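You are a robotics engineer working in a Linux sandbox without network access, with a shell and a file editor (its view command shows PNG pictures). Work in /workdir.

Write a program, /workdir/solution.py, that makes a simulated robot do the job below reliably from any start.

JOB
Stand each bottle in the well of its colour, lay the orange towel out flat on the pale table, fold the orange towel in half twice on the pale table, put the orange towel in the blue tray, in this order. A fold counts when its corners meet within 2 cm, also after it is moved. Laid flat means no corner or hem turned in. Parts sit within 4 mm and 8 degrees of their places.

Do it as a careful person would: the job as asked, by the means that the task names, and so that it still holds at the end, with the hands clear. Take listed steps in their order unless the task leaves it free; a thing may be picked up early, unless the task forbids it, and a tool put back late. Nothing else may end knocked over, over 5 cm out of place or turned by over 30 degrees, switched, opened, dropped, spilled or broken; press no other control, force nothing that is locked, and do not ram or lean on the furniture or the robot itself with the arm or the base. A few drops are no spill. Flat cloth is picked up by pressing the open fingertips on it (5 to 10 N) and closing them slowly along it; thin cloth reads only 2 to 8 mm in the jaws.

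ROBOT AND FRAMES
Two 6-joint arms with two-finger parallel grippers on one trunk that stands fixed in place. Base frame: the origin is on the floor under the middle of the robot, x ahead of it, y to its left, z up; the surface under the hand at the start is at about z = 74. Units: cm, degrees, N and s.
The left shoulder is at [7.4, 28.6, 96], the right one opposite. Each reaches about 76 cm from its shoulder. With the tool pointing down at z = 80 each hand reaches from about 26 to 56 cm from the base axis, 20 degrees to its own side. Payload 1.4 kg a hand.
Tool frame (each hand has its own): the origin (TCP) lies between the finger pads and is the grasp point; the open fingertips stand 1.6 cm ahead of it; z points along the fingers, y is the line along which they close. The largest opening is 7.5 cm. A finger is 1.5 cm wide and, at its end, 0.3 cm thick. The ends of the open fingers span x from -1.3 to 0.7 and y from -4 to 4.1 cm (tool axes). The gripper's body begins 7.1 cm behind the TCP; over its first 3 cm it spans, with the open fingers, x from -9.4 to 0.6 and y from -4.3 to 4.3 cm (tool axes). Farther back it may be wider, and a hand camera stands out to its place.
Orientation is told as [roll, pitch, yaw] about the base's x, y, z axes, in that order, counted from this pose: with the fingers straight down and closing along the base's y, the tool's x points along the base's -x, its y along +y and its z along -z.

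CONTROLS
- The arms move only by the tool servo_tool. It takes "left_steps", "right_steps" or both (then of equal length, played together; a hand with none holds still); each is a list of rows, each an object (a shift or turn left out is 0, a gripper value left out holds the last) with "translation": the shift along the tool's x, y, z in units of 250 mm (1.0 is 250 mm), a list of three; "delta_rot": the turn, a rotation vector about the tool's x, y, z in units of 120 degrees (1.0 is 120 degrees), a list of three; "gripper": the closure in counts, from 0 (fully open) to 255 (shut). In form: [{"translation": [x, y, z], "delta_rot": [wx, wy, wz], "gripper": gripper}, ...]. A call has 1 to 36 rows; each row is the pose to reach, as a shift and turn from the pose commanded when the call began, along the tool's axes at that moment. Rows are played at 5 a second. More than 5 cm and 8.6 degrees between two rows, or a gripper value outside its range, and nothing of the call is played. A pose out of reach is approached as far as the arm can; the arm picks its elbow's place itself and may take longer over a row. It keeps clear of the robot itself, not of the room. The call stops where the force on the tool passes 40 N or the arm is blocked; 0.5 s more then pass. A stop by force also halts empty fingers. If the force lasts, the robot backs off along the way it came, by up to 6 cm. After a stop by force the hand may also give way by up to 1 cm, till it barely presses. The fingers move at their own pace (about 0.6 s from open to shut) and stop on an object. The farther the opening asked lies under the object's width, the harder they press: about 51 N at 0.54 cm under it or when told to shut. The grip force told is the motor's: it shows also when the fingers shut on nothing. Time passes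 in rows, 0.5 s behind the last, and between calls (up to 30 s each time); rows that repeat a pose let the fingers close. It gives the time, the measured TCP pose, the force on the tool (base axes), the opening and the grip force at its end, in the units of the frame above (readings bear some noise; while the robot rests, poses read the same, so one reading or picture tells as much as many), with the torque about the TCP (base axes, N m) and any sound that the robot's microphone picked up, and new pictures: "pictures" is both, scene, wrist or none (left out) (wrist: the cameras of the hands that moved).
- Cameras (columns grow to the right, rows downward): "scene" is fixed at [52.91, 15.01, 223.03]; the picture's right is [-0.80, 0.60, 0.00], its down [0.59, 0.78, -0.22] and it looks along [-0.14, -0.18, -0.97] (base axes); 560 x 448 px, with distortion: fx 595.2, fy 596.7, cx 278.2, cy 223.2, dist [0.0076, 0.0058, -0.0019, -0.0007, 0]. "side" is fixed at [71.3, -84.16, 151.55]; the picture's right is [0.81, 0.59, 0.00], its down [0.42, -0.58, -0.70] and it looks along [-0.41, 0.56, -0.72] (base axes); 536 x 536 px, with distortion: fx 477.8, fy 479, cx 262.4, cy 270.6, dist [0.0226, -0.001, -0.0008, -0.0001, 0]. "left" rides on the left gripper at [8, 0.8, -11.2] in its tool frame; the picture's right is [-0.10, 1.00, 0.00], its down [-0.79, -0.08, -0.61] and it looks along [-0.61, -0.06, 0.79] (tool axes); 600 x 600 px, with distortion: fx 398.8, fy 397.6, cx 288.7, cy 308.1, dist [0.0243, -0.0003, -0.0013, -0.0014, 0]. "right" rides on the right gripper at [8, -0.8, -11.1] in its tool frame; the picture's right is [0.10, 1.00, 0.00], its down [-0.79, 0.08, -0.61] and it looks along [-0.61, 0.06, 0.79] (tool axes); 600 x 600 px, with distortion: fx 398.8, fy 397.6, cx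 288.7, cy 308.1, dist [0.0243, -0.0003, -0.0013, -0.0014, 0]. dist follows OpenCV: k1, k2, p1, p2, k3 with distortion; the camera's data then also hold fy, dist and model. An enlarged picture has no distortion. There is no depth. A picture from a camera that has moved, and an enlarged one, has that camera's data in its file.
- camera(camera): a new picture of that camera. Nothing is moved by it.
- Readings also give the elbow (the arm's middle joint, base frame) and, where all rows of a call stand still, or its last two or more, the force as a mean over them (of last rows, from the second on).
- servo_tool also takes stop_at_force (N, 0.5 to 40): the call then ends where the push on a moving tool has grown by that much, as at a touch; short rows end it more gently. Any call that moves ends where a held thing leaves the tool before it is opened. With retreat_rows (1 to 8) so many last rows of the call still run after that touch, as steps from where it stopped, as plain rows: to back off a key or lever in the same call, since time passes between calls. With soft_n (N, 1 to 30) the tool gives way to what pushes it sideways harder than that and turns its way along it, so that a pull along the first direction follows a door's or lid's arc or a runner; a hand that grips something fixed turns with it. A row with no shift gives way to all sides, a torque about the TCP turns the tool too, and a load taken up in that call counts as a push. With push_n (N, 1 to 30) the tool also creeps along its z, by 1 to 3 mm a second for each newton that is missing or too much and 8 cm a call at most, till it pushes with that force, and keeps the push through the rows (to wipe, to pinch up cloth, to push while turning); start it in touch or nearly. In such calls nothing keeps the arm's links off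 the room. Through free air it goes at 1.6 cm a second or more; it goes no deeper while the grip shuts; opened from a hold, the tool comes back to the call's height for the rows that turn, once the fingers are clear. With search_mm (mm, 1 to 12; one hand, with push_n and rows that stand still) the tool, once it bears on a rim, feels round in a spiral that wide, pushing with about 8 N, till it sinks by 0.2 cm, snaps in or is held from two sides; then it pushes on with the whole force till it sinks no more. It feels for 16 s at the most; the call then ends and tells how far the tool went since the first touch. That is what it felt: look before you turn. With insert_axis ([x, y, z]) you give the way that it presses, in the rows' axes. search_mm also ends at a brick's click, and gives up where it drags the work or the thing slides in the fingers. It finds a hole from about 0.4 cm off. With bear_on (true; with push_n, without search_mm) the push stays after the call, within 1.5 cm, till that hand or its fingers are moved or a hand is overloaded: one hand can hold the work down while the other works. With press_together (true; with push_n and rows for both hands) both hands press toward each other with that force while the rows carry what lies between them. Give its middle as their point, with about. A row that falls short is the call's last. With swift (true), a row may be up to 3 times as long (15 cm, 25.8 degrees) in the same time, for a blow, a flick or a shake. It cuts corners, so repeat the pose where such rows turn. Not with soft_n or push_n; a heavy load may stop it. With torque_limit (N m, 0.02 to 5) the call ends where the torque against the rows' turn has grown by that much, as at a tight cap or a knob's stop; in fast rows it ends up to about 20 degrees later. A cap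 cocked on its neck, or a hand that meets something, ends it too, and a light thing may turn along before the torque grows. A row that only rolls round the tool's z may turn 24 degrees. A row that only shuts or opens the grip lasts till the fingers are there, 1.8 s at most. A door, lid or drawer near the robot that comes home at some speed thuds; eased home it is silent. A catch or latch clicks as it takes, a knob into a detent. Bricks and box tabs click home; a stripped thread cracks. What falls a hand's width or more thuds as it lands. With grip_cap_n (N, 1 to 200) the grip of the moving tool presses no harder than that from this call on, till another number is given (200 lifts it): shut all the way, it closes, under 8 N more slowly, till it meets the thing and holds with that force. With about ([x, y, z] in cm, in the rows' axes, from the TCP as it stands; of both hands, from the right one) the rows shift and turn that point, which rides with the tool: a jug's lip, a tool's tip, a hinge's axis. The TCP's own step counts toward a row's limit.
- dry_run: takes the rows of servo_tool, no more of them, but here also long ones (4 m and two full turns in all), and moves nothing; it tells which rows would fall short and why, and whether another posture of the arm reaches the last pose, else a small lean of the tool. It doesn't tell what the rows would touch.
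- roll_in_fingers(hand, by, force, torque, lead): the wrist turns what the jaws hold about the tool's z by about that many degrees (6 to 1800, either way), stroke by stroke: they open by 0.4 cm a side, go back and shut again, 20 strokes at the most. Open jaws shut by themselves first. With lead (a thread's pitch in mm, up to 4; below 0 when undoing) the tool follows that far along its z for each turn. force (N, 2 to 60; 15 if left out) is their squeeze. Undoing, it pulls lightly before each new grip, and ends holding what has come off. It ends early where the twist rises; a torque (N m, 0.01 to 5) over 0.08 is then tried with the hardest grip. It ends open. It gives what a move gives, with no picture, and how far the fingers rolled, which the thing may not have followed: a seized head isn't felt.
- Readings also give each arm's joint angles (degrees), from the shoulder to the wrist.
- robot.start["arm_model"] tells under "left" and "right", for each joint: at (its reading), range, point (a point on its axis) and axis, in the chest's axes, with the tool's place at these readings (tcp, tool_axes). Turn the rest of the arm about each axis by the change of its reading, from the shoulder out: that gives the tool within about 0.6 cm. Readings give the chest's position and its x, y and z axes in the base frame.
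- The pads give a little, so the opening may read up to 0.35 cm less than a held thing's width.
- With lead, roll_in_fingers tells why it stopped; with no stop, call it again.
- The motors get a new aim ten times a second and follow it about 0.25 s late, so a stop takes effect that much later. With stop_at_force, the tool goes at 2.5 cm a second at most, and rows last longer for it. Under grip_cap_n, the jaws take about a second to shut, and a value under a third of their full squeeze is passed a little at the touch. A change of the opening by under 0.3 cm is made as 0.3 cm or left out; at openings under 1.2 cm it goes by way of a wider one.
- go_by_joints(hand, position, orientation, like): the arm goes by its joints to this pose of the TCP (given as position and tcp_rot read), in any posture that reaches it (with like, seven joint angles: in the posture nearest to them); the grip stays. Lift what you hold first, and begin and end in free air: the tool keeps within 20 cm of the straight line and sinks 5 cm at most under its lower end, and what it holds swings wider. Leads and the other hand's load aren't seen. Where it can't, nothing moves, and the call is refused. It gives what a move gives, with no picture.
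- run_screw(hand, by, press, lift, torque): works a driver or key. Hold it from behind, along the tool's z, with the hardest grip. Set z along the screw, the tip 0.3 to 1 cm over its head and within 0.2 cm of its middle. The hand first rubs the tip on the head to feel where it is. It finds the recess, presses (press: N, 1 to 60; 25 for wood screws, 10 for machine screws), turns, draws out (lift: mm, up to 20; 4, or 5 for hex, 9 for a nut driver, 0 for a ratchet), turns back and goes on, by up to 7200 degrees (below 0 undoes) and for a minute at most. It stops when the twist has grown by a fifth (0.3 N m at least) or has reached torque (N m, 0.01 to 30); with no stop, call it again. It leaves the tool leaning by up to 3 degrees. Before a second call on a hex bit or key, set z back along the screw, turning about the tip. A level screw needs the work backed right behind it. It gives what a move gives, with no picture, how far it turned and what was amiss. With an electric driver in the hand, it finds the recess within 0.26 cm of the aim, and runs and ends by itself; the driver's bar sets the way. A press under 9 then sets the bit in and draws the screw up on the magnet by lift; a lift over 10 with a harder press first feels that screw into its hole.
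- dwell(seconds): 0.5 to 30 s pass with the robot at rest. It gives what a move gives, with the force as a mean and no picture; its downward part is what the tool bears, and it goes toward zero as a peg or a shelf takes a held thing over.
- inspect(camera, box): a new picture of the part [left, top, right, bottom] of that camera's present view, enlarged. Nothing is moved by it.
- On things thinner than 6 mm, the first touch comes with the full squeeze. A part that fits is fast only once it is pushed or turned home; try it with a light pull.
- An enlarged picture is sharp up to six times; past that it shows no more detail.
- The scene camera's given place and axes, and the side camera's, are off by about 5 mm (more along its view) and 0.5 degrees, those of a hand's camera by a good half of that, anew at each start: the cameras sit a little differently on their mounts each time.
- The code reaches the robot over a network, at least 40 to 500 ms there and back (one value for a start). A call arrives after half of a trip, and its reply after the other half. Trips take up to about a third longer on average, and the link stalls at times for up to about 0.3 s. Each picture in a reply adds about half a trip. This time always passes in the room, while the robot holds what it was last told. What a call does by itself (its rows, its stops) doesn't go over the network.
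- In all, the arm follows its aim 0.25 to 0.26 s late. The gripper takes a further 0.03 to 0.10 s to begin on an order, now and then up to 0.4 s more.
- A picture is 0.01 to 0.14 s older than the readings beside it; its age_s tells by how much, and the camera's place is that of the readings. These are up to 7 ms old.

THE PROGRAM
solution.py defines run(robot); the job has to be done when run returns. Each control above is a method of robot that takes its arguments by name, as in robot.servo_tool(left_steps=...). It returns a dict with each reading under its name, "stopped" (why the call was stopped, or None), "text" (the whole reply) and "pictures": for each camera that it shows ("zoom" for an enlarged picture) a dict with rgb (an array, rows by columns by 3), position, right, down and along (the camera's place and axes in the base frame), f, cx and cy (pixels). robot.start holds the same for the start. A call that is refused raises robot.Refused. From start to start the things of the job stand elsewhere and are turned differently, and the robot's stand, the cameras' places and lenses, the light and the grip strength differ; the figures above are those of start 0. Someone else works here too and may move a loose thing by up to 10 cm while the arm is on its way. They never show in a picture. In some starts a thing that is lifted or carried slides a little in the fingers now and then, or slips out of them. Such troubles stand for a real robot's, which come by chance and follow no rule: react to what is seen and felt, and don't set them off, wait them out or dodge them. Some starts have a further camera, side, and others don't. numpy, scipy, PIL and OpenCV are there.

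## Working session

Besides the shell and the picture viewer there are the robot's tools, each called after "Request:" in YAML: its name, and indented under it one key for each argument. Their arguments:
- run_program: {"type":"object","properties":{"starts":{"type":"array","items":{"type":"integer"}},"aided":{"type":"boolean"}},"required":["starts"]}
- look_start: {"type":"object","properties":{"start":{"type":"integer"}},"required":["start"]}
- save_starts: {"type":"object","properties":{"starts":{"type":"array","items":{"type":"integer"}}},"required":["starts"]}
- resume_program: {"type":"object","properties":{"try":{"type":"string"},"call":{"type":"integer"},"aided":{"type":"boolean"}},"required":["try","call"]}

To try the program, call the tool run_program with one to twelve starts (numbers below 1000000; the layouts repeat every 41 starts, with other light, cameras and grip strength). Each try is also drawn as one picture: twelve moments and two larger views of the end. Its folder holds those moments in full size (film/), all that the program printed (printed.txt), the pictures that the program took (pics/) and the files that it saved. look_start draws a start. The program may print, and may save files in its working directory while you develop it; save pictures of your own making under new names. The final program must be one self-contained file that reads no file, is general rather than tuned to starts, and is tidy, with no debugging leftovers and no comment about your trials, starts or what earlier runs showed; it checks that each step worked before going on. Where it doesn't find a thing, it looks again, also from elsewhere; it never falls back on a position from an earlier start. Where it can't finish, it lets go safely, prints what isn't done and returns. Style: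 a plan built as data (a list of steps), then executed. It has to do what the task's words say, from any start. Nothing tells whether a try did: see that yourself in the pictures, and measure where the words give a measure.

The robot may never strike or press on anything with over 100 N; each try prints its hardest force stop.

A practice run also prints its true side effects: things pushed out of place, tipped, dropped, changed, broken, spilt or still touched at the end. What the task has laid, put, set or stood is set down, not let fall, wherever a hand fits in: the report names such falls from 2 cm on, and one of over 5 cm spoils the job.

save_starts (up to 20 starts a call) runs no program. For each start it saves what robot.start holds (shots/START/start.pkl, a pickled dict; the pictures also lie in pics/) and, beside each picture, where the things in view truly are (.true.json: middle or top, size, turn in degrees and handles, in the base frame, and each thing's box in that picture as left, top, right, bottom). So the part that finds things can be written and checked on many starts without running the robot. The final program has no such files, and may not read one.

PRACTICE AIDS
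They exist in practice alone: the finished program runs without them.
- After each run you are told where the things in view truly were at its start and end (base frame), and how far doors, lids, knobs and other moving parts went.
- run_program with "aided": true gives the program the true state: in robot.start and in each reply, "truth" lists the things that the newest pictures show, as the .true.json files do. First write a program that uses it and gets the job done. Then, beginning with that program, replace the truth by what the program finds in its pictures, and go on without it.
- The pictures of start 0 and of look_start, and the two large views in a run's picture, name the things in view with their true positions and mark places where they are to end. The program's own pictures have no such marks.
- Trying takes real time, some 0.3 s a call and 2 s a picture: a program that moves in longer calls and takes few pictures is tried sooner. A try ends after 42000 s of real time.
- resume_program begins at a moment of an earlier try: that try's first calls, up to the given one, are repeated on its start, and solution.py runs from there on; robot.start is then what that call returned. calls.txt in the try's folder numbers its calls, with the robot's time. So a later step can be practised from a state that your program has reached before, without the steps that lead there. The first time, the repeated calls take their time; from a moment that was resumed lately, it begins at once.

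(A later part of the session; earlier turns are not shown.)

View /workdir/viz/a.jpg

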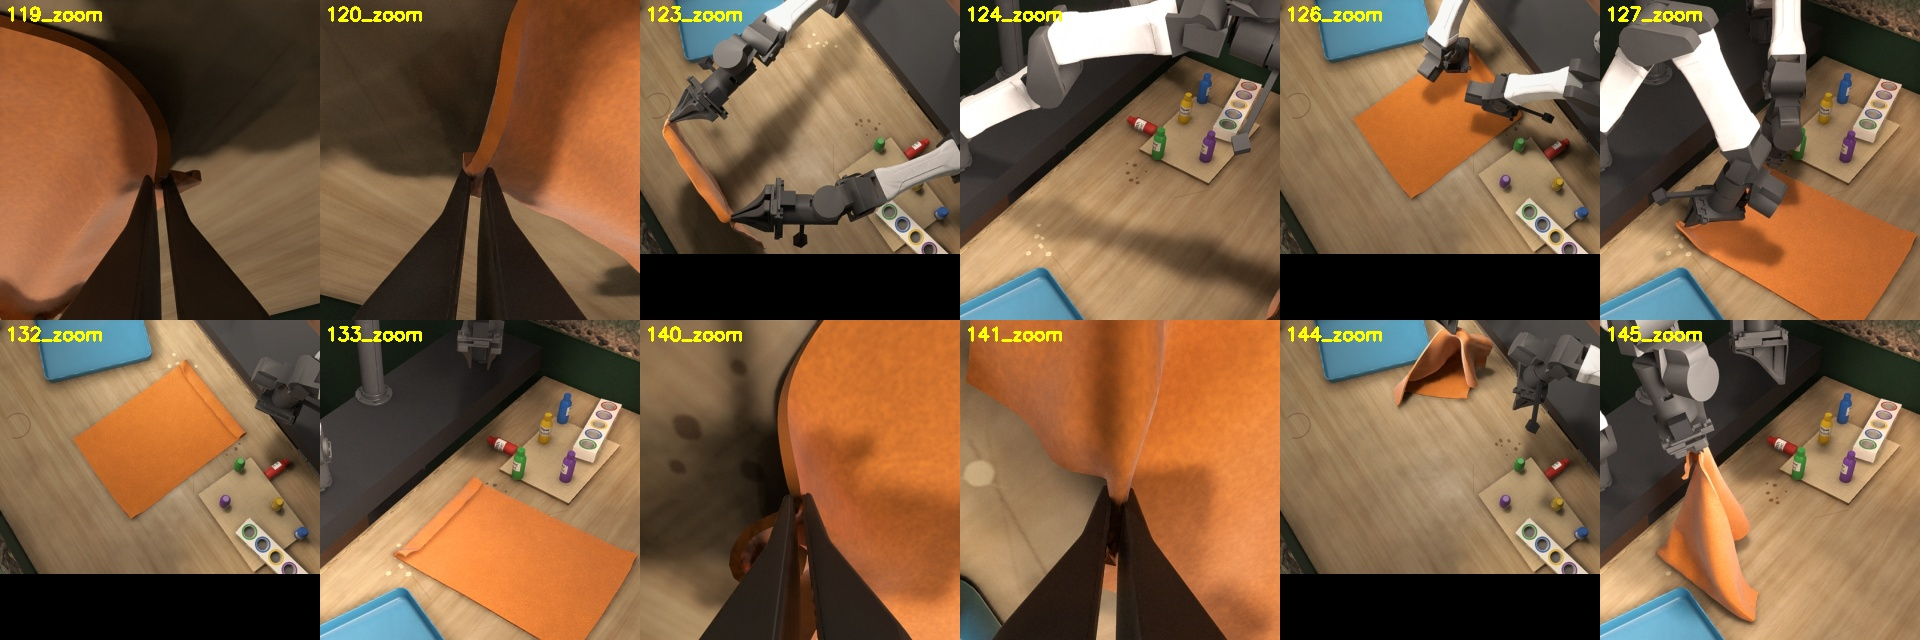

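```bash
cd /workdir
cat >> src/tcommon.py <<'E'
def side_zoom(rig,p,r=8):
    if 'side' not in _S: _S['side']=rig.call('camera',camera='side')['pictures']['side']
    v=View.of(_S['side']);px=v.pixel(p+circle(r));c=px.mean(0);s=max(np.ptp(px,axis=0).max()/2,45)
    rig.call('inspect',camera='side',box=[int(c[0]-s),int(c[1]-s),int(c[0]+s),int(c[1]+s)])
    t=truth('orange towel');dbg('towel',t['own_corners'],t['top_z'],t['lies_open']);return np.array(t['own_corners'])
def wrist_zoom(rig,h): rig.call('inspect',camera=h,box=[140,100,440,400])
def take(rig,P,O,show=True):
    # P: hand -> (centre, inward direction, preferred yaw)
    poses={}
    for h,(p,d,yaw) in P.items():
        lean=np.arange(-30,41,10);R=attitude(yaw,lean);cost=(lean/25)**2+awkwardness(rig,h,tip_pose(at_height(p,74),R),O,6.)+awkwardness(rig,h,tip_pose(at_height(p,88),R),O,6.)
        poses[h]=tip_pose(at_height(p,74),R[cost.argmin()]);dbg(h,cost.min(),lean[cost.argmin()])
    hover(rig,poses,O);pinch_cloth(rig,poses,{h:P[h][1] for h in P})
    if show:
        for h in P: wrist_zoom(rig,h)
    return poses
E
cat > src/t8.py <<'E'
def run(robot):
    rig=resumed_rig(robot);O=true_obstacles()
    try:
        c=np.array(truth('orange towel')['own_corners'])
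        for trial in range(2):
            e=unit(at_height(c[2]-c[3],0));d=np.cross(e,UP)
            poses=take(rig,{'left':(c[2]-1.8*unit(e+d),-unit(e+d),bearing(d-e)),'right':(c[3]+3.2*e-0.6*d,e,bearing(d))},O)
            T={h:at_height(rig.arms[h].tip,74)+0.7*e*s for h,s in HANDS.items()}
            def go(*W,**k): rig.travel({h:[tip_pose(T[h]+s*d+z*UP,(turn('z',y)@attitude(yaw_of(poses[h].R),l)) if h=='left' else attitude(yaw_of(poses[h].R),30)) for s,z,y,l in W] for h in HANDS},speed=12,loaded=True,**k)
            if trial==0:
                go((0,10,0,30));rig.call('dwell',seconds=5);go((0,2.5,0,30))
            else:
                go((-8,12,20,15),(-18,12,45,0),(-23,7,70,0),(-25,3,90,0))
            for h in HANDS: wrist_zoom(rig,h)
            rig.set_jaws(HANDS,[2,4,6],loaded=True,rest=2)
            for h in HANDS: wrist_zoom(rig,h)
            raise_hands(rig,O);rig.go('right',shifted(rig.arms['right'].aim,np.array([-3,-14,5])))
            c=side_zoom(rig,(T['left']+T['right'])/2-25*trial*d,19)
    except Trouble as e: print('trouble',e);corners(rig)
E
cat > src/t9.py <<'E'
GRID=Grid((18,-35),(60,8),4).points().reshape(-1,3)
def run(robot):
    rig=resumed_rig(robot);O=true_obstacles()
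    try:
        c=np.array(truth('orange towel')['own_corners'])
        e=unit(at_height(c[2]-c[3],0));d=np.cross(e,UP)
        poses=take(rig,{'left':(c[2]-22.5*d-1.5*e,0*d,bearing(-e)),'right':(c[3]-22.5*d+1.5*e,0*d,bearing(-e))},O)
        def go(*W,**k): rig.travel({h:[tip_pose(np.array([x,y+13*s,z]),attitude(-90,0,l)) for x,y,z,l in W] for h,s in HANDS.items()},speed=12,loaded=True,**k)
        go((38,-12,90,0),(38,-12,100,15));corners(rig)
        go((62,-12,99,60));corners(rig)
        go((52,-13,91,45),(42,-14,86,35));corners(rig)
        go((33,-14,80,20),(28,-14,77,10));corners(rig)
        rig.set_jaws(HANDS,[1.5,2.5],loaded=True);go((25,-14,76,0))
        raise_hands(rig,O);clear_view(rig,GRID);c=corners(rig);side_zoom(rig,np.array([40,-14,74.]),19)
    except Trouble as e: print('trouble',e);corners(rig)
E
sed -i 's/drift = pose.R\[:, 1\] \* np.sign(pose.R\[:, 1\] @ inward\[hand\])/drift = pose.R[:, 1] * np.sign(pose.R[:, 1] @ inward[hand]) \/ 2/; s/way = \[shifted(pose, 0.6 \* UP + drift \* max((PINCH_OPENING - width) \/ 2, 0.12 \* (1 - k % 2)))/way = [shifted(pose, 0.6 * UP + drift * (PINCH_OPENING - width) + 0.12 * (1 - k % 2) * pose.R[:, 0])/' src/p6_cloth.py
python3 dev/build.py res tcommon t8
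```

```text
977 lines
```

Request:
resume_program:
  try: "014_start22"
  call: 85
  aided: true

```text
start 22: the program ran to its end; ended at 151 s after 11 calls; force stops 0; side effects: none; picture: runs/018_start22/film.png
truly, at the start (base frame, cm): white bottle holder middle [39.7, 33.8, 76.3], turned 101.0 degrees; green treatment bottle middle [32.6, 8.0, 78.9], turned -40.0 degrees; blue treatment bottle middle [30.3, 32.9, 78.9], turned 127.0 degrees; yellow treatment bottle middle [30.7, 22.9, 78.9], turned 11.0 degrees; purple treatment bottle middle [42.0, 14.0, 78.9], turned -60.0 degrees; red treatment bottle middle [23.6, 14.7, 75.4], turned 90.0 degrees; orange towel middle [42.7, -13.0, 76.3], its own corners [[52.0, -13.4, 74.3], [46.7, -2.8, 74.3], [36.7, -0.6, 77.9], [33.2, -24.0, 74.3]], 27% lying open; pale table top [55.0, -29.2, 74.0], turned 90.0 degrees; towel tray top [44.6, -51.5, 74.4], turned -110.0 degrees; small project board middle [37.1, 20.6, 74.4], turned -90.0 degrees; blue tray middle [44.6, -51.5, 75.7], turned -110.0 degrees
truly, at the end (base frame, cm): white bottle holder middle [39.7, 33.8, 76.3], turned 101.0 degrees; green treatment bottle middle [32.6, 8.0, 78.9], turned -40.0 degrees; blue treatment bottle middle [30.3, 32.9, 78.9], turned 127.0 degrees; yellow treatment bottle middle [30.7, 22.9, 78.9], turned 11.0 degrees; purple treatment bottle middle [42.0, 14.0, 78.9], turned -60.0 degrees; red treatment bottle middle [23.6, 14.7, 75.4], turned 90.0 degrees; orange towel middle [37.8, -11.2, 74.4], its own corners [[23.6, -27.6, 75.0], [19.2, 1.0, 77.0], [58.2, 5.4, 74.3], [61.6, -23.8, 74.3]], 92% lying open; pale table top [55.0, -29.2, 74.0], turned 90.0 degrees; towel tray top [44.6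, -51.5, 74.4], turned -110.0 degrees; small project board middle [37.1, 20.6, 74.4], turned -90.0 degrees; blue tray middle [44.6, -51.5, 75.7], turned -110.0 degrees
trouble the arms are in each other's way
```

```bash
cd /workdir && bash dev/last.sh 5 340; cp viz/a.jpg viz/b.jpg; python3 dev/build.py res tcommon t9
```

```text
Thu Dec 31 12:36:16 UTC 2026
/workdir/runs/018_start22
[4 0s] left inf -30
[4 0s] right 1.44 30
[5 144s]    mv l tip [34.71  6.14 93.64]  27.5 F [-0.9  0.1 -0.2] w 6.01   ['left hand out of reach, approached as far as the arm can: row 6 (row 6: joint 4 at its end (1 is at the shoulder)
[5 144s]    mv r tip [ 44.77 -44.58  95.09]  29.99 F [-4.5  1.3 -1.9] w 5.96   ['left hand out of reach, approached as far as the arm can: row 6 (row 6: joint 4 at its end (1 is at the shoul
[6 145s]    mv l tip [34.97  6.26 93.37]  27.02 F [-2.5  1.7 -1.5] w 6.01   ['left hand out of reach, approached as far as the arm can: row 1 (row 1: joint 4 at its end (1 is at the shoulder
[8 148s]    mv l tip [35.29  6.48 93.04]  26.39 F [-1.   0.1  0.4] w 6.01   ['left hand out of reach, approached as far as the arm can: row 1 (row 1: joint 4 at its end (1 is at the shoulder
[11 150s] towel { [[23.6, -27.6, 75.0], [19.2, 1.0, 77.0], [58.2, 5.4, 74.3], [61.6, -23.8, 74.3]], 'lies_open': 0.92}
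2 pictures
973 lines
```

Request:
resume_program:
  try: "014_start22"
  call: 85
  aided: true

```text
start 22: the program ran to its end; ended at 175 s after 31 calls; force stops 0; side effects: none; picture: runs/019_start22/film.png
truly, at the start (base frame, cm): white bottle holder middle [39.7, 33.8, 76.3], turned 101.0 degrees; green treatment bottle middle [32.6, 8.0, 78.9], turned -40.0 degrees; blue treatment bottle middle [30.3, 32.9, 78.9], turned 127.0 degrees; yellow treatment bottle middle [30.7, 22.9, 78.9], turned 11.0 degrees; purple treatment bottle middle [42.0, 14.0, 78.9], turned -60.0 degrees; red treatment bottle middle [23.6, 14.7, 75.4], turned 90.0 degrees; orange towel middle [42.7, -13.0, 76.3], its own corners [[52.0, -13.4, 74.3], [46.7, -2.8, 74.3], [36.7, -0.6, 77.9], [33.2, -24.0, 74.3]], 27% lying open; pale table top [55.0, -29.2, 74.0], turned 90.0 degrees; towel tray top [44.6, -51.5, 74.4], turned -110.0 degrees; small project board middle [37.1, 20.6, 74.4], turned -90.0 degrees; blue tray middle [44.6, -51.5, 75.7], turned -110.0 degrees
truly, at the end (base frame, cm): white bottle holder middle [39.7, 33.8, 76.3], turned 101.0 degrees; green treatment bottle middle [32.6, 8.0, 78.9], turned -40.0 degrees; blue treatment bottle middle [30.3, 32.9, 78.9], turned 127.0 degrees; yellow treatment bottle middle [30.7, 22.9, 78.9], turned 11.0 degrees; purple treatment bottle middle [42.0, 14.0, 78.9], turned -60.0 degrees; red treatment bottle middle [23.6, 14.7, 75.4], turned 90.0 degrees; orange towel middle [38.5, -13.1, 74.6], its own corners [[51.5, -27.5, 74.3], [50.0, 2.3, 74.3], [46.3, 2.2, 74.9], [47.9, -27.5, 74.9]], 54% lying open; pale table top [55.0, -29.2, 74.0], turned 90.0 degrees; towel tray top [44.6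, -51.5, 74.4], turned -110.0 degrees; blue tray middle [44.6, -51.5, 75.7], turned -110.0 degrees; small project board middle [37.1, 20.6, 74.4], turned -90.0 degrees
```

```bash
cd /workdir && bash dev/last.sh 5 340
```

```text
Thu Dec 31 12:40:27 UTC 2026
/workdir/runs/019_start22
[4 0s] left 0.0 0
[4 0s] right 0.0 0
[7 150s]    mv l tip [36.38  1.48 74.39]  0.96 F [-1.4  1.1  6.9] w 0.42 {'push_n': 6, 'insert_axis': [0.0, 0.0, 1.0]}  
[8 154s]    mv r tip [ 39.19 -24.67  74.01]  0.74 F [-1.6 -0.6  8.1] w 0.42 {'push_n': 6, 'insert_axis': [0.0, 0.0, 1.0]}  
[14 158s] towel { [[36.5, -26.3, 77.0], [37.2, 3.3, 77.4], [37.8, 3.0, 81.0], [38.4, -26.2, 80.8]], 'lies_open': 0.09}
[17 161s] towel { [[61.1, -26.2, 75.9], [63.2, 3.0, 76.2], [64.7, 4.0, 81.2], [63.6, -25.5, 80.1]], 'lies_open': 0.12}
[20 165s] towel { [[60.2, -27.3, 74.3], [58.6, 2.3, 74.3], [54.9, 2.2, 74.9], [56.7, -27.4, 74.9]], 'lies_open': 0.4}
[23 168s] towel { [[51.4, -27.5, 74.3], [50.0, 2.3, 74.3], [46.3, 2.2, 74.9], [47.8, -27.5, 74.9]], 'lies_open': 0.51}
[29 174s] towel { [[51.5, -27.5, 74.3], [50.0, 2.3, 74.3], [46.3, 2.2, 74.9], [47.9, -27.5, 74.9]], 'lies_open': 0.54}
[31 174s] towel [[51.5, -27.5, 74.3], [50.0, 2.3, 74.3], [46.3, 2.2, 74.9], [47.9, -27.5, 74.9]] 76.3 0.54
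14 pictures
```

View /workdir/viz/b.jpg

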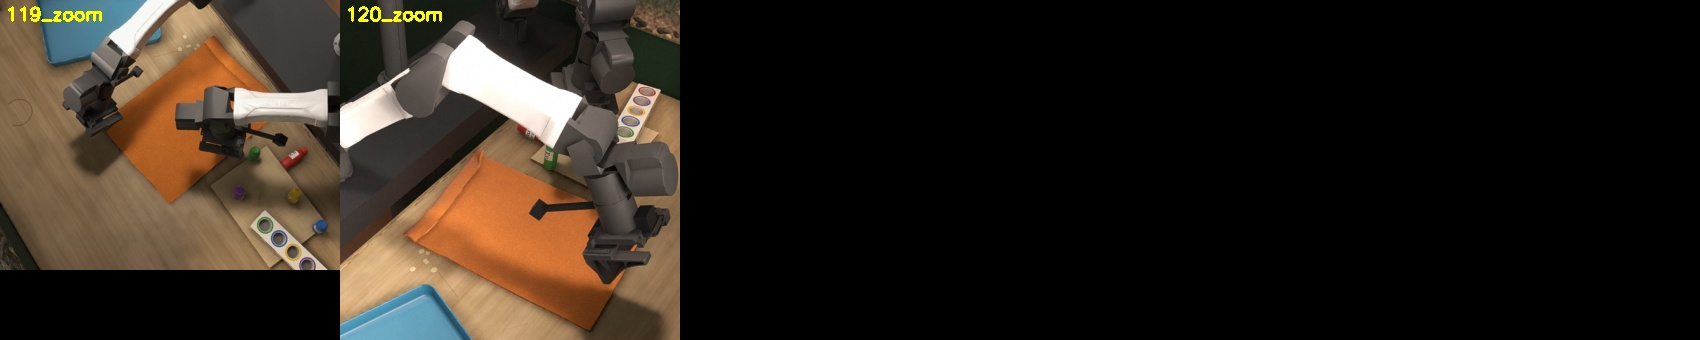

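View /workdir/viz/a.jpg

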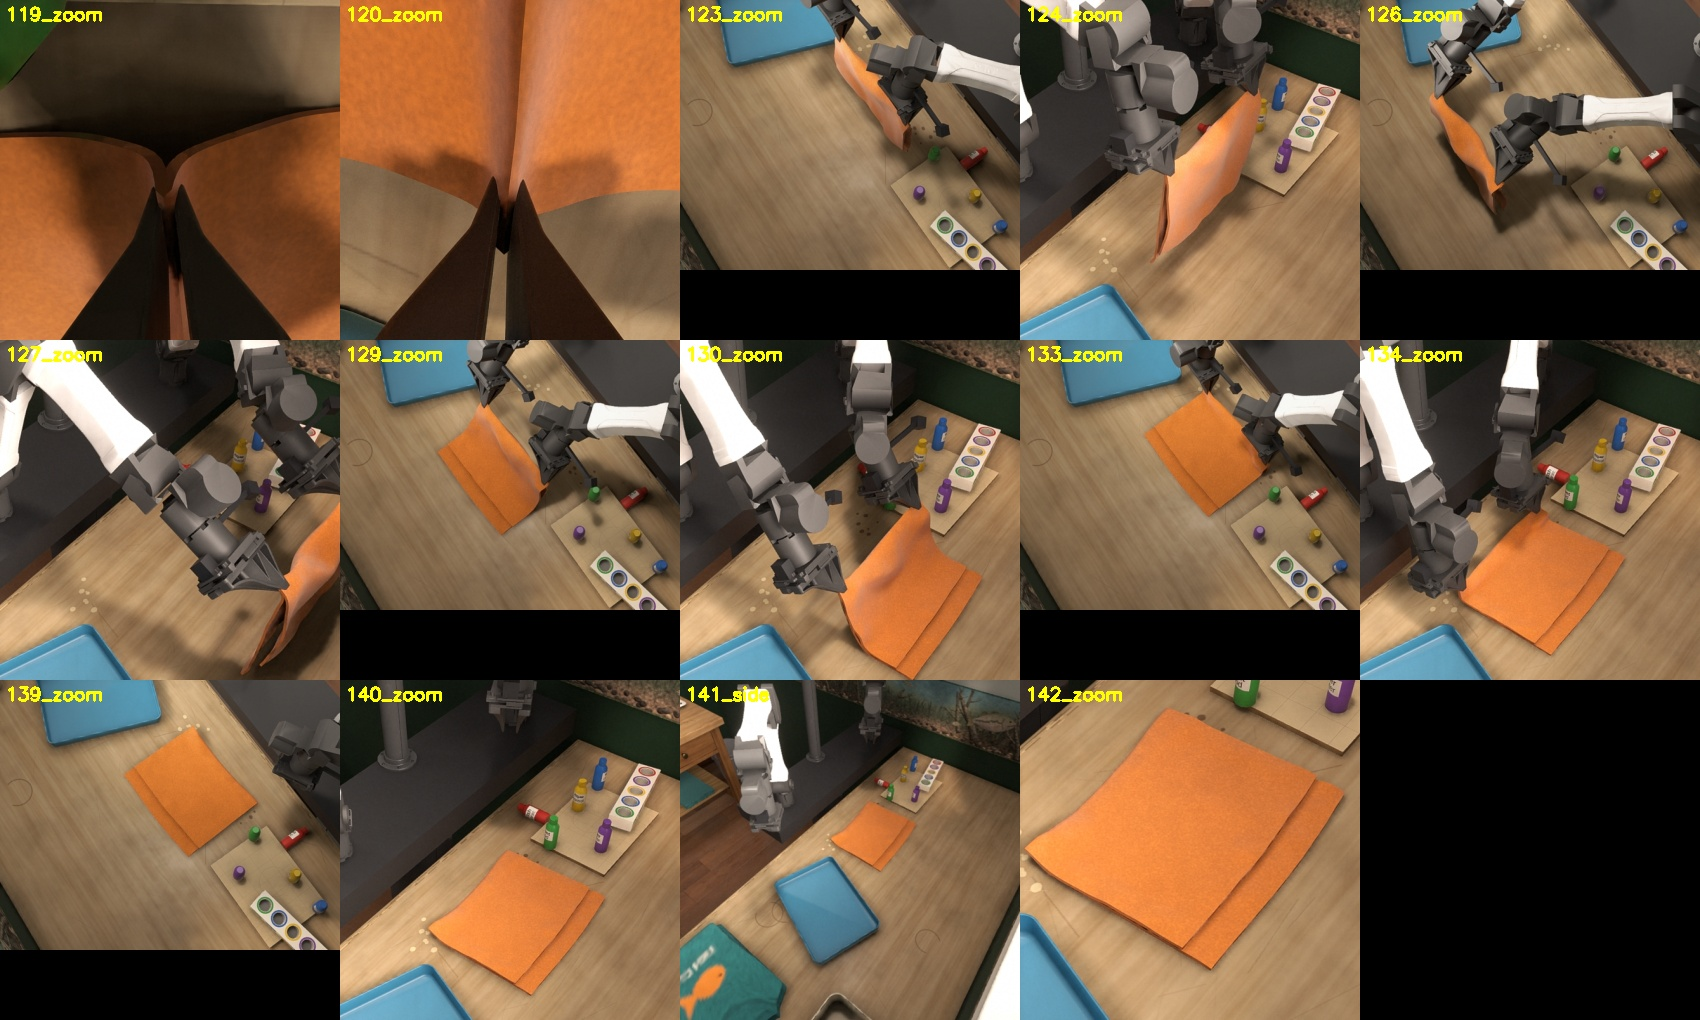

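```bash
cd /workdir
sed -i "s/bearing(d-e)),'right'/-53.),'right'/" src/t8.py
cat > src/t10.py <<'E'
GRID=Grid((18,-35),(60,8),4).points().reshape(-1,3)
def run(robot):
    rig=resumed_rig(robot);O=true_obstacles()
    try:
        c=np.array(truth('orange towel')['own_corners'])
        e=unit(at_height(c[2]-c[3],0));d=np.cross(e,UP)
        P={'left':tip_pose(at_height(c[2]-4*d-4*e,74),attitude(-45,20)),'right':tip_pose(at_height(c[3]-4*d+4*e,74),attitude(45,20))}
        hover(rig,P,O)
        rig.travel({h:[shifted(p,z*UP) for z in (3,1.)] for h,p in P.items()},opening=3.,loaded=True)
        rig.move({h:[rig.arms[h].aim]*3 for h in P},push_n=2)
        for k in range(3):
            rig.move({h:[shifted(rig.arms[h].aim,1.3*d)] for h in P},push_n=2,speed=2);side_zoom(rig,np.array([40,-14,74.]),19)
        raise_hands(rig,O);clear_view(rig,GRID);c=corners(rig,False);side_zoom(rig,np.array([40,-14,74.]),19)
    except Trouble as e: print('trouble',e);corners(rig)
E
cat > src/t11.py <<'E'
GRID=Grid((18,-35),(60,8),4).points().reshape(-1,3)
def run(robot):
    rig=resumed_rig(robot);O=true_obstacles()
    try:
        R={'left':attitude(-80,15),'right':attitude(80,15)}
        P=lambda x,z:{h:tip_pose([x,-13.5+10.5*s,z],R[h]) for h,s in HANDS.items()}
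        approach(rig,P(31,86),O,opening=0.)
        for W in ([(31,77),(31,74.75)],[(26.5,74.75)],[(25.5,75.3),(24.5,76.6)],[(23,76.2),(22,74.6)]):
            rig.move({h:[P(*w)[h] for w in W] for h in HANDS},speed=5,loaded=True);wrist_zoom(rig,'left');wrist_zoom(rig,'right');dbg(truth('orange towel')['own_corners'],[a.tip for a in rig.arms.values()])
        raise_hands(rig,O);clear_view(rig,GRID);c=corners(rig,False);side_zoom(rig,np.array([30,-14,74.]),19)
    except Trouble as e: print('trouble',e);corners(rig)
E
python3 dev/build.py res tcommon t8
```

```text
977 lines
```

Request:
resume_program:
  try: "014_start22"
  call: 85
  aided: true

```text
start 22: the program ran to its end; ended at 156 s after 11 calls; force stops 0; side effects: drip towel is still touched; picture: runs/020_start22/film.png
truly, at the start (base frame, cm): white bottle holder middle [39.7, 33.8, 76.3], turned 101.0 degrees; green treatment bottle middle [32.6, 8.0, 78.9], turned -40.0 degrees; blue treatment bottle middle [30.3, 32.9, 78.9], turned 127.0 degrees; yellow treatment bottle middle [30.7, 22.9, 78.9], turned 11.0 degrees; purple treatment bottle middle [42.0, 14.0, 78.9], turned -60.0 degrees; red treatment bottle middle [23.6, 14.7, 75.4], turned 90.0 degrees; orange towel middle [42.7, -13.0, 76.3], its own corners [[52.0, -13.4, 74.3], [46.7, -2.8, 74.3], [36.7, -0.6, 77.9], [33.2, -24.0, 74.3]], 27% lying open; pale table top [55.0, -29.2, 74.0], turned 90.0 degrees; towel tray top [44.6, -51.5, 74.4], turned -110.0 degrees; small project board middle [37.1, 20.6, 74.4], turned -90.0 degrees; blue tray middle [44.6, -51.5, 75.7], turned -110.0 degrees
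truly, at the end (base frame, cm): white bottle holder middle [39.7, 33.8, 76.3], turned 101.0 degrees; green treatment bottle middle [32.6, 8.0, 78.9], turned -40.0 degrees; blue treatment bottle middle [30.3, 32.9, 78.9], turned 127.0 degrees; yellow treatment bottle middle [30.7, 22.9, 78.9], turned 11.0 degrees; purple treatment bottle middle [42.0, 14.0, 78.9], turned -60.0 degrees; red treatment bottle middle [23.6, 14.7, 75.4], turned 90.0 degrees; orange towel middle [38.2, -10.9, 74.4], its own corners [[23.6, -27.4, 75.0], [20.7, 1.4, 77.0], [55.6, 3.4, 76.9], [61.8, -23.1, 74.3]], 90% lying open; pale table top [55.0, -29.2, 74.0], turned 90.0 degrees; towel tray top [44.6, -51.5, 74.4], turned -110.0 degrees; small project board middle [37.1, 20.6, 74.4], turned -90.0 degrees; blue tray middle [44.6, -51.5, 75.7], turned -110.0 degrees
trouble the right hand holds no cloth
```

```bash
cd /workdir && bash dev/last.sh 5 340; cp viz/a.jpg viz/b.jpg; python3 dev/build.py res tcommon t10
```

```text
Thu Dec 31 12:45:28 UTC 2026
/workdir/runs/020_start22
[4 0s] left 1.44 30
[4 0s] right 1.44 30
[7 151s]    mv l tip [56.    1.91 74.5 ]  3.09 F [0.7 2.8 9. ] w 0.34 {'push_n': 6, 'insert_axis': [0.49, 0.0, 0.86]}  
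[8 154s]    mv r tip [ 60.64 -18.55  73.97]  2.03 F [-0.7 -1.4  8.9] w 0.0 {'push_n': 6, 'insert_axis': [0.49, 0.0, 0.86]}  
[11 156s] towel { [[23.6, -27.4, 75.0], [20.7, 1.4, 77.0], [55.6, 3.4, 76.9], [61.8, -23.1, 74.3]], 'lies_open': 0.9}
2 pictures
972 lines
```

Request:
resume_program:
  try: "019_start22"
  call: 114
  aided: true

```text
start 22: the program ran to its end; ended at 193 s after 18 calls; force stops 0; side effects: none; picture: runs/021_start22/film.png
truly, at the start (base frame, cm): white bottle holder middle [39.7, 33.8, 76.3], turned 101.0 degrees; green treatment bottle middle [32.6, 8.0, 78.9], turned -40.0 degrees; blue treatment bottle middle [30.3, 32.9, 78.9], turned 127.0 degrees; yellow treatment bottle middle [30.7, 22.9, 78.9], turned 11.0 degrees; purple treatment bottle middle [42.0, 14.0, 78.9], turned -60.0 degrees; red treatment bottle middle [23.6, 14.7, 75.4], turned 90.0 degrees; orange towel middle [42.7, -13.0, 76.3], its own corners [[52.0, -13.4, 74.3], [46.7, -2.8, 74.3], [36.7, -0.6, 77.9], [33.2, -24.0, 74.3]], 27% lying open; pale table top [55.0, -29.2, 74.0], turned 90.0 degrees; towel tray top [44.6, -51.5, 74.4], turned -110.0 degrees; small project board middle [37.1, 20.6, 74.4], turned -90.0 degrees; blue tray middle [44.6, -51.5, 75.7], turned -110.0 degrees
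truly, at the end (base frame, cm): white bottle holder middle [39.7, 33.8, 76.3], turned 101.0 degrees; green treatment bottle middle [32.6, 8.0, 78.9], turned -40.0 degrees; blue treatment bottle middle [30.3, 32.9, 78.9], turned 127.0 degrees; yellow treatment bottle middle [30.7, 22.9, 78.9], turned 11.0 degrees; purple treatment bottle middle [42.0, 14.0, 78.9], turned -60.0 degrees; red treatment bottle middle [23.6, 14.7, 75.4], turned 90.0 degrees; orange towel middle [41.6, -12.8, 74.6], its own corners [[54.6, -27.1, 74.3], [53.4, 2.3, 74.3], [49.8, 2.3, 74.9], [51.0, -27.2, 74.9]], 55% lying open; pale table top [55.0, -29.2, 74.0], turned 90.0 degrees; towel tray top [44.6, -51.5, 74.4], turned -110.0 degrees; blue tray middle [44.6, -51.5, 75.7], turned -110.0 degrees; small project board middle [37.1, 20.6, 74.4], turned -90.0 degrees
```

```bash
cd /workdir && bash dev/last.sh 6 300; cp viz/a.jpg viz/c.jpg; python3 dev/build.py res tcommon t11
```

```text
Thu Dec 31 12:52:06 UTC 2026
/workdir/runs/021_start22
[7 182s]    mv l tip [42.26 -1.9  75.03]  0.37 F [-0.6  0.6  3.8] w 2.98 {'push_n': 2}  
[7 182s]    mv r tip [ 43.63 -23.27  74.74]  0.33 F [-2.4 -0.6  3. ] w 2.98 {'push_n': 2}  
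[8 184s]    mv l tip [43.22 -1.92 75.09]  0.71 F [-3.7  2.1  2.9] w 2.98 {'push_n': 2}  
[8 184s]    mv r tip [ 44.38 -23.27  74.74]  0.81 F [-3.1  0.2  2.7] w 2.98 {'push_n': 2}  
[10 184s] towel [[52.1, -27.3, 74.3], [50.8, 2.1, 74.3], [47.2, 2.1, 74.9], [48.6, -27.4, 75.0]] 76.0 0.54
[11 186s]    mv l tip [44.55 -1.82 75.11]  0.61 F [-3.5  2.2  2.2] w 2.98 {'push_n': 2}  
[11 186s]    mv r tip [ 45.67 -23.19  74.78]  0.7 F [-4.  -0.6  2.8] w 2.98 {'push_n': 2}  
[12 186s] towel [[53.4, -27.2, 74.3], [52.2, 2.2, 74.3], [48.5, 2.2, 74.9], [49.8, -27.3, 74.9]] 76.0 0.55
[13 188s]    mv l tip [45.78 -1.71 75.1 ]  0.66 F [-3.2  0.8  2. ] w 2.98 {'push_n': 2}  
[13 188s]    mv r tip [ 46.9  -23.14  74.76]  0.68 F [-2.   0.5  3.5] w 2.98 {'push_n': 2}  
[14 188s] towel [[54.6, -27.1, 74.3], [53.4, 2.3, 74.3], [49.7, 2.3, 74.9], [51.0, -27.1, 74.9]] 76.0 0.55
[17 192s] towel { [[54.6, -27.1, 74.3], [53.4, 2.3, 74.3], [49.8, 2.3, 74.9], [51.0, -27.2, 74.9]], 'lies_open': 0.55}
[18 192s] towel [[54.6, -27.1, 74.3], [53.4, 2.3, 74.3], [49.8, 2.3, 74.9], [51.0, -27.2, 74.9]] 76.0 0.55
6 pictures
969 lines
```

Request:
resume_program:
  try: "017_start22"
  call: 107
  aided: true

```text
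start 22: the program ran to its end; ended at 197 s after 22 calls; force stops 0; side effects: none; picture: runs/022_start22/film.png
truly, at the start (base frame, cm): white bottle holder middle [39.7, 33.8, 76.3], turned 101.0 degrees; green treatment bottle middle [32.6, 8.0, 78.9], turned -40.0 degrees; blue treatment bottle middle [30.3, 32.9, 78.9], turned 127.0 degrees; yellow treatment bottle middle [30.7, 22.9, 78.9], turned 11.0 degrees; purple treatment bottle middle [42.0, 14.0, 78.9], turned -60.0 degrees; red treatment bottle middle [23.6, 14.7, 75.4], turned 90.0 degrees; orange towel middle [42.7, -13.0, 76.3], its own corners [[52.0, -13.4, 74.3], [46.7, -2.8, 74.3], [36.7, -0.6, 77.9], [33.2, -24.0, 74.3]], 27% lying open; pale table top [55.0, -29.2, 74.0], turned 90.0 degrees; towel tray top [44.6, -51.5, 74.4], turned -110.0 degrees; small project board middle [37.1, 20.6, 74.4], turned -90.0 degrees; blue tray middle [44.6, -51.5, 75.7], turned -110.0 degrees
truly, at the end (base frame, cm): white bottle holder middle [39.7, 33.8, 76.3], turned 101.0 degrees; green treatment bottle middle [32.6, 8.0, 78.9], turned -40.0 degrees; blue treatment bottle middle [30.3, 32.9, 78.9], turned 127.0 degrees; yellow treatment bottle middle [30.7, 22.9, 78.9], turned 11.0 degrees; purple treatment bottle middle [42.0, 14.0, 78.9], turned -60.0 degrees; red treatment bottle middle [23.6, 14.7, 75.4], turned 90.0 degrees; orange towel middle [41.2, -12.1, 74.3], its own corners [[65.8, -23.8, 74.3], [60.9, 5.5, 75.2], [16.6, -1.4, 74.9], [21.1, -28.9, 75.1]], 99% lying open; pale table top [55.0, -29.2, 74.0], turned 90.0 degrees; towel tray top [44.6, -51.5, 74.4], turned -110.0 degrees; blue tray middle [44.6, -51.5, 75.7], turned -110.0 degrees; small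 project board middle [37.1, 20.6, 74.4], turned -90.0 degrees
```

```bash
cd /workdir && bash dev/last.sh 6 300
```

```text
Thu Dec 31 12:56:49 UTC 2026
/workdir/runs/022_start22
[8 184s] [[67.1, -27.0, 74.3], [66.0, 2.7, 75.3], [27.3, 1.0, 74.9], [28.1, -28.1, 76.0]] [([31.07, -2.86, 74.85]), ([ 31.17, -23.9 ,  74.95])]
[11 186s] [[66.2, -24.5, 74.3], [61.9, 4.9, 75.2], [23.6, 0.2, 74.9], [27.8, -28.2, 75.7]] [([27.09, -3.19, 74.83]), ([ 26.72, -23.98,  74.81])]
[14 188s] [[65.8, -23.8, 74.3], [60.9, 5.5, 75.2], [22.9, 0.0, 74.9], [25.2, -28.3, 77.5]] [([24.56, -2.88, 76.39]), ([ 24.58, -23.96,  76.64])]
[17 190s] [[65.8, -23.8, 74.3], [60.9, 5.5, 75.2], [22.7, -0.3, 74.6], [23.2, -27.8, 77.0]] [([22.35, -2.99, 74.72]), ([ 22.2 , -24.07,  74.69])]
[20 196s] towel { [[65.8, -23.8, 74.3], [60.9, 5.5, 75.2], [16.6, -1.4, 74.9], [21.1, -28.9, 75.1]], 'lies_open': 0.99}
[22 196s] towel [[65.8, -23.8, 74.3], [60.9, 5.5, 75.2], [16.6, -1.4, 74.9], [21.1, -28.9, 75.1]] 75.3 0.99
11 pictures
```

View /workdir/viz/b.jpg

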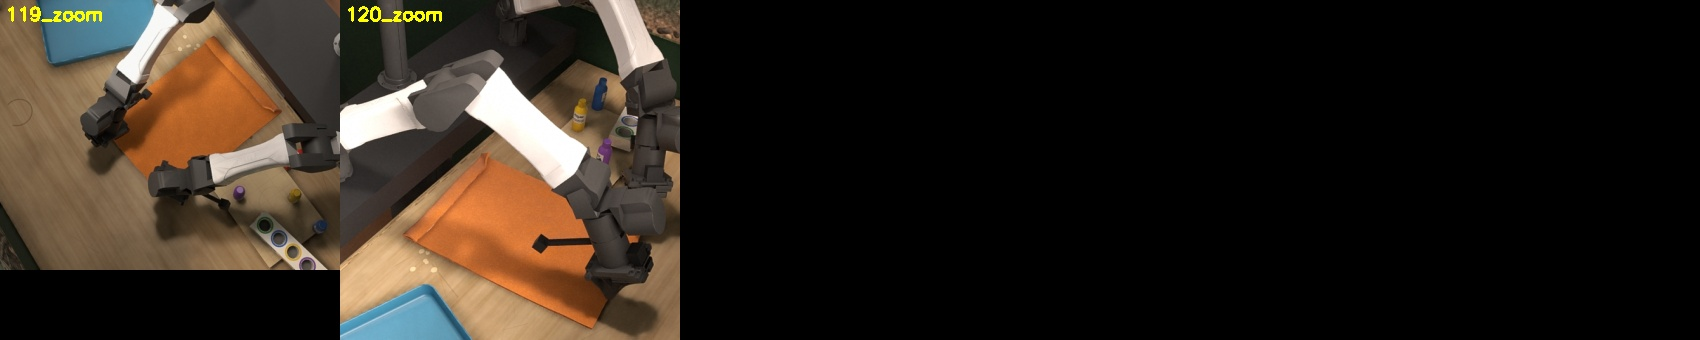

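View /workdir/viz/c.jpg

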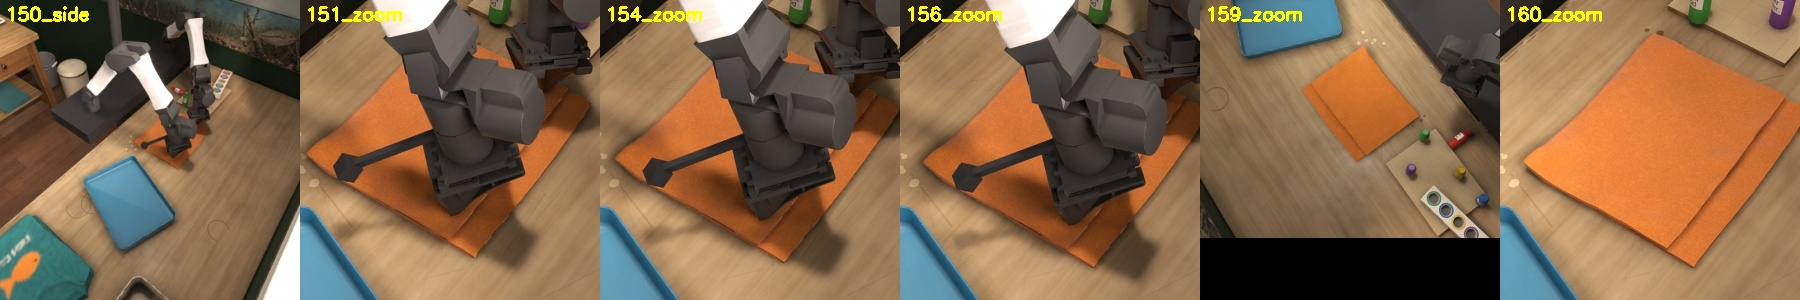

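View /workdir/viz/a.jpg

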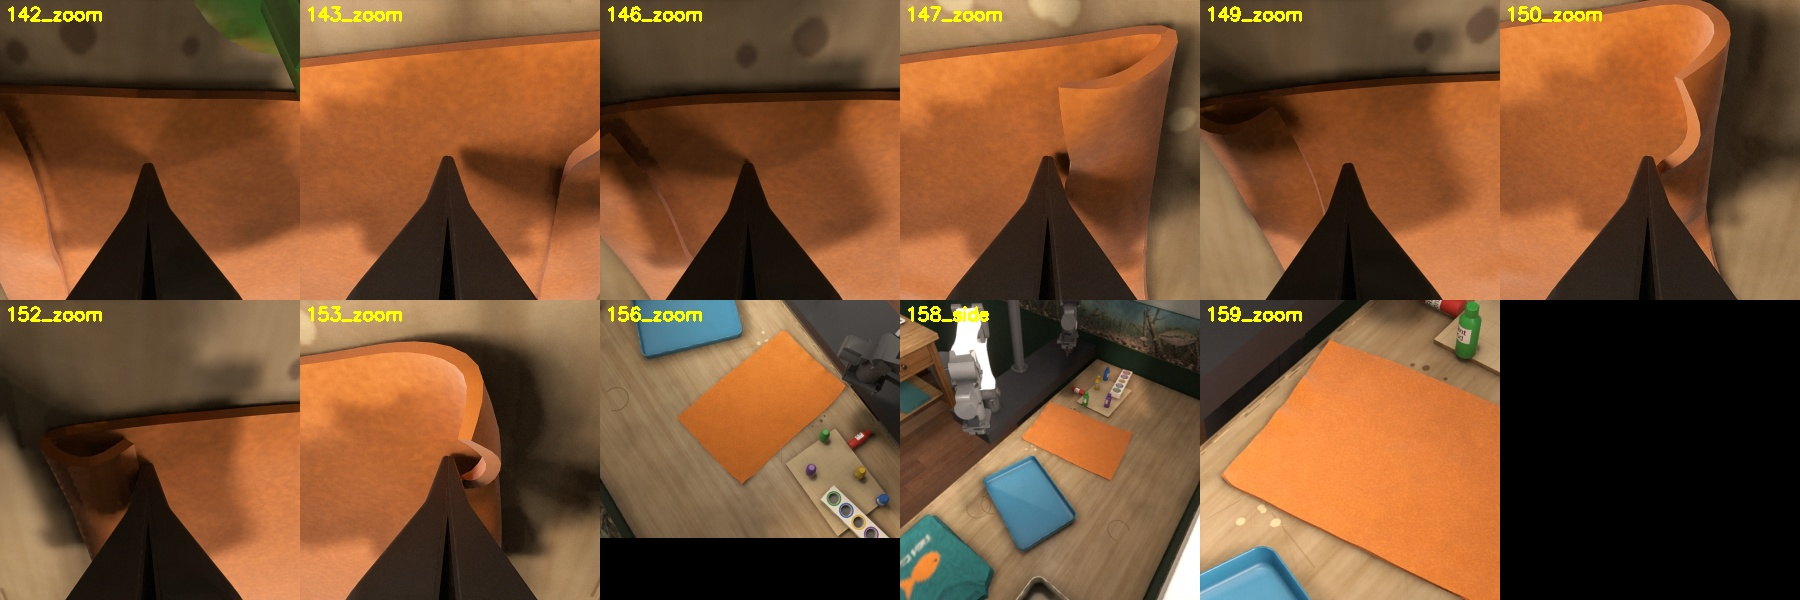

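```bash
cd /workdir
python3 - <<'E'
import cv2,numpy as np
a=[cv2.imread(f'/workdir/runs/{f}') for f in ('022_start22/pics/152_zoom.png','022_start22/pics/147_zoom.png','016_start22/pics/122_zoom.png')]
a=[np.clip(255*(i/255.)**0.6,0,255).astype(np.uint8) for i in a]
cv2.imwrite('/workdir/viz/a.jpg',np.hstack(a))
E
tail -3 runs/022_start22/calls.txt; cd dev; python3 -c "
from common import *
for s in (0,1,2): print(truth(s)['orange towel'])"
```

```text
127 196.3 s inspect
128 196.5 s camera
129 196.8 s inspect
{'name': 'orange towel', 'centre': [33.4, -22.4, 76.4], 'corners': [[20.2, -30.2, 74.5], [37.9, -30.3, 75.2], [42.8, -12.8, 75.6], [29.6, -10.7, 74.5]], 'top_z': 81.7, 'own_corners': [[42.5, -24.1, 74.3], [39.5, -13.2, 74.3], [32.8, -9.0, 74.3], [20.2, -30.2, 74.5]], 'lies_open': 0.28, 'box': [-29, 75, 166, 313]}
{'name': 'orange towel', 'centre': [45.4, -12.2, 76.6], 'corners': [[36.4, -21.6, 74.3], [50.6, -20.4, 74.3], [50.5, -1.7, 74.3], [40.3, -1.2, 77.7]], 'top_z': 81.4, 'own_corners': [[54.3, -11.2, 74.3], [49.4, -0.2, 74.3], [42.5, 0.2, 75.2], [36.4, -21.6, 74.3]], 'lies_open': 0.23, 'box': [4, 250, 248, 363]}
{'name': 'orange towel', 'centre': [39.8, -19.7, 76.1], 'corners': [[25.6, -27.2, 74.5], [43.2, -29.0, 74.3], [47.2, -8.8, 74.5], [35.3, -8.0, 75.0]], 'top_z': 81.2, 'own_corners': [[49.2, -21.7, 74.3], [44.4, -11.1, 74.3], [38.6, -7.0, 76.5], [25.6, -27.2, 74.5]], 'lies_open': 0.3}
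```

View /workdir/viz/a.jpg

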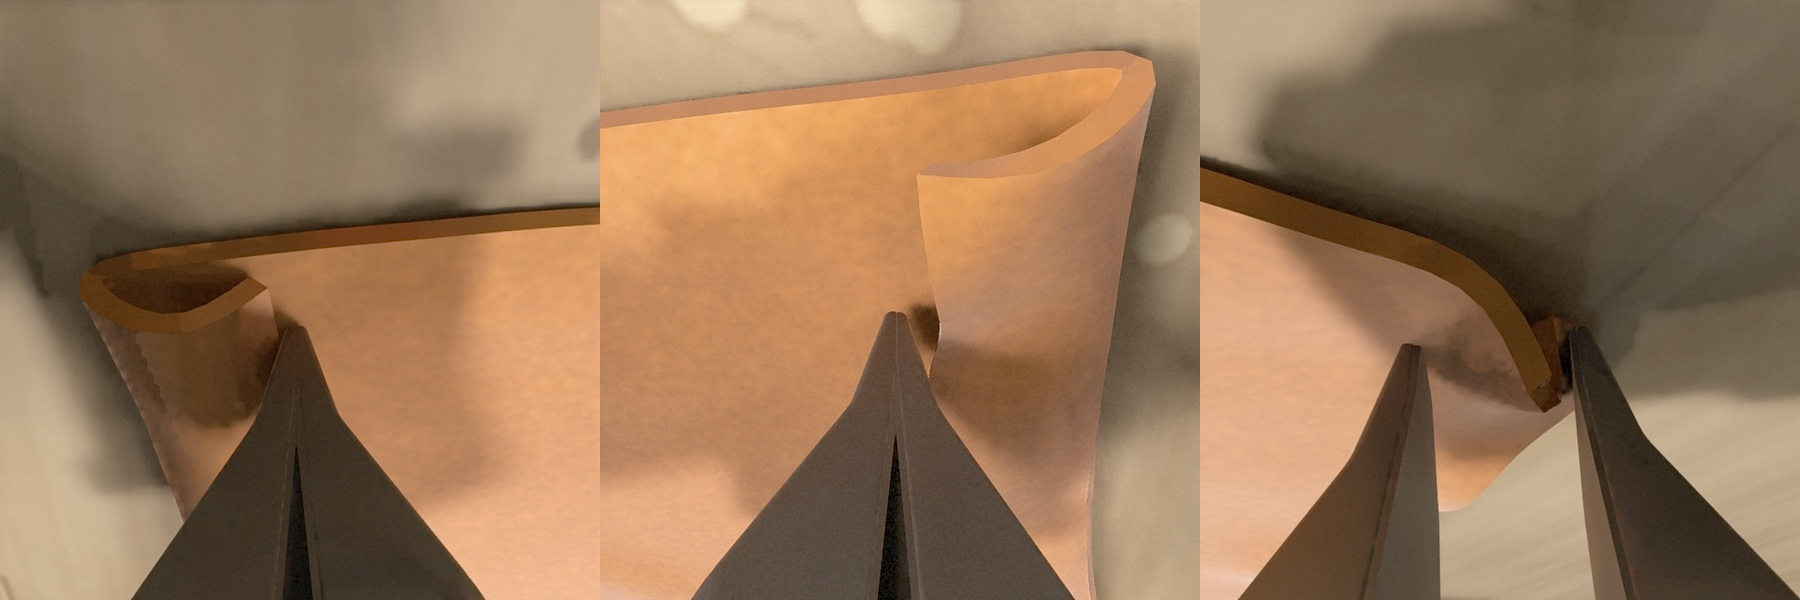

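```bash
cd /workdir/dev && cat > g3.py <<'E'
from fake import *
import time
rig=Rig(Fake(22))
def pair(rig,pinches,obstacles,freedom=15.,opening=4.5):
    best=(np.inf,None)
    off,flip,lean=combinations(range(-20,21,10),(90,-90),range(-30,41,10))
    for hands in itertools.permutations(HANDS):
        C=[];B=[];Ps=[]
        for h,(p,a) in zip(hands,pinches):
            R=attitude(a+flip+off,lean);P=tip_pose(at_height(p,74),R)
            C.append((off/freedom)**2+(lean/25)**2+awkwardness(rig,h,P,obstacles,opening)/2+awkwardness(rig,h,shifted(P,8*UP),obstacles,opening)/2);B.append(arm_balls(h,P,HAND_ROOM));Ps.append(P)
        gap=(norm(B[0][0][:,None,:,None]-B[1][0][None,:,None])-B[0][1][:,None]-B[1][1]).min((2,3))
        c=C[0][:,None]+C[1]+np.where(gap>.15,5*np.clip(1-gap/2.5,0,1)**2,np.inf)
        i,j=np.unravel_index(c.argmin(),c.shape)
        if c[i,j]<best[0]: best=(c[i,j],hands[0][0],[(int(wrapped(pinches[0][1]+flip[k]+off[k])),int(lean[k])) for k in (i,j)])
    return best
for yc in (-5,-14,-23):
  for xc in (36,42):
    print('centre',xc,yc)
    for n in (-90,-60,-30,0,30,60):
        c=np.array([xc,yc,74.]);r=pair(rig,[(c-9.3*heading(n),n+90),(c+9.7*heading(n),n+90)],[])
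        print('   n',n,'%.1f'%r[0],r[1:])
E
python3 g3.py
```

```text
centre 36 -5
   n -90 1.3 ('l', [(-90, 20), (-90, -20)])
   n -60 1.3 ('l', [(-60, 20), (-60, -20)])
   n -30 3.6 ('l', [(-30, -10), (-50, -30)])
   n 0 inf (None,)
   n 30 4.1 ('r', [(30, -10), (50, -30)])
   n 60 1.3 ('r', [(60, 20), (60, -20)])
centre 42 -5
   n -90 1.3 ('l', [(-90, 20), (-90, -20)])
   n -60 1.3 ('l', [(-60, 20), (-60, -20)])
   n -30 4.3 ('l', [(-30, 30), (-50, -10)])
   n 0 5.3 ('l', [(-170, -20), (-20, 30)])
   n 30 4.8 ('l', [(-150, -30), (50, 20)])
   n 60 1.3 ('r', [(60, 20), (60, -20)])
centre 36 -14
   n -90 1.3 ('l', [(-90, 20), (-90, -20)])
   n -60 1.3 ('l', [(-60, 20), (-60, -20)])
   n -30 4.0 ('l', [(-50, 10), (-40, -20)])
   n 0 inf (None,)
   n 30 inf (None,)
   n 60 1.3 ('r', [(60, 20), (60, -20)])
centre 42 -14
   n -90 1.3 ('l', [(-90, 20), (-90, -20)])
   n -60 1.3 ('l', [(-60, 20), (-60, -20)])
   n -30 3.5 ('l', [(-30, 30), (-40, -10)])
   n 0 5.3 ('l', [(-170, -20), (-20, 30)])
   n 30 7.0 ('l', [(-170, -30), (10, 10)])
   n 60 1.7 ('r', [(60, 20), (70, -20)])
centre 36 -23
   n -90 1.3 ('l', [(-90, 20), (-90, -20)])
   n -60 1.3 ('l', [(-60, 20), (-60, -20)])
   n -30 5.5 ('l', [(-50, 20), (-40, -20)])
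   n 0 inf (None,)
   n 30 inf (None,)
   n 60 1.5 ('r', [(60, 0), (60, -30)])
centre 42 -23
   n -90 2.1 ('l', [(-90, 30), (-90, -20)])
   n -60 1.4 ('l', [(-60, 20), (-60, -20)])
   n -30 3.6 ('l', [(-30, 30), (-40, -10)])
   n 0 inf (None,)
   n 30 inf (None,)
   n 60 inf (None,)
```

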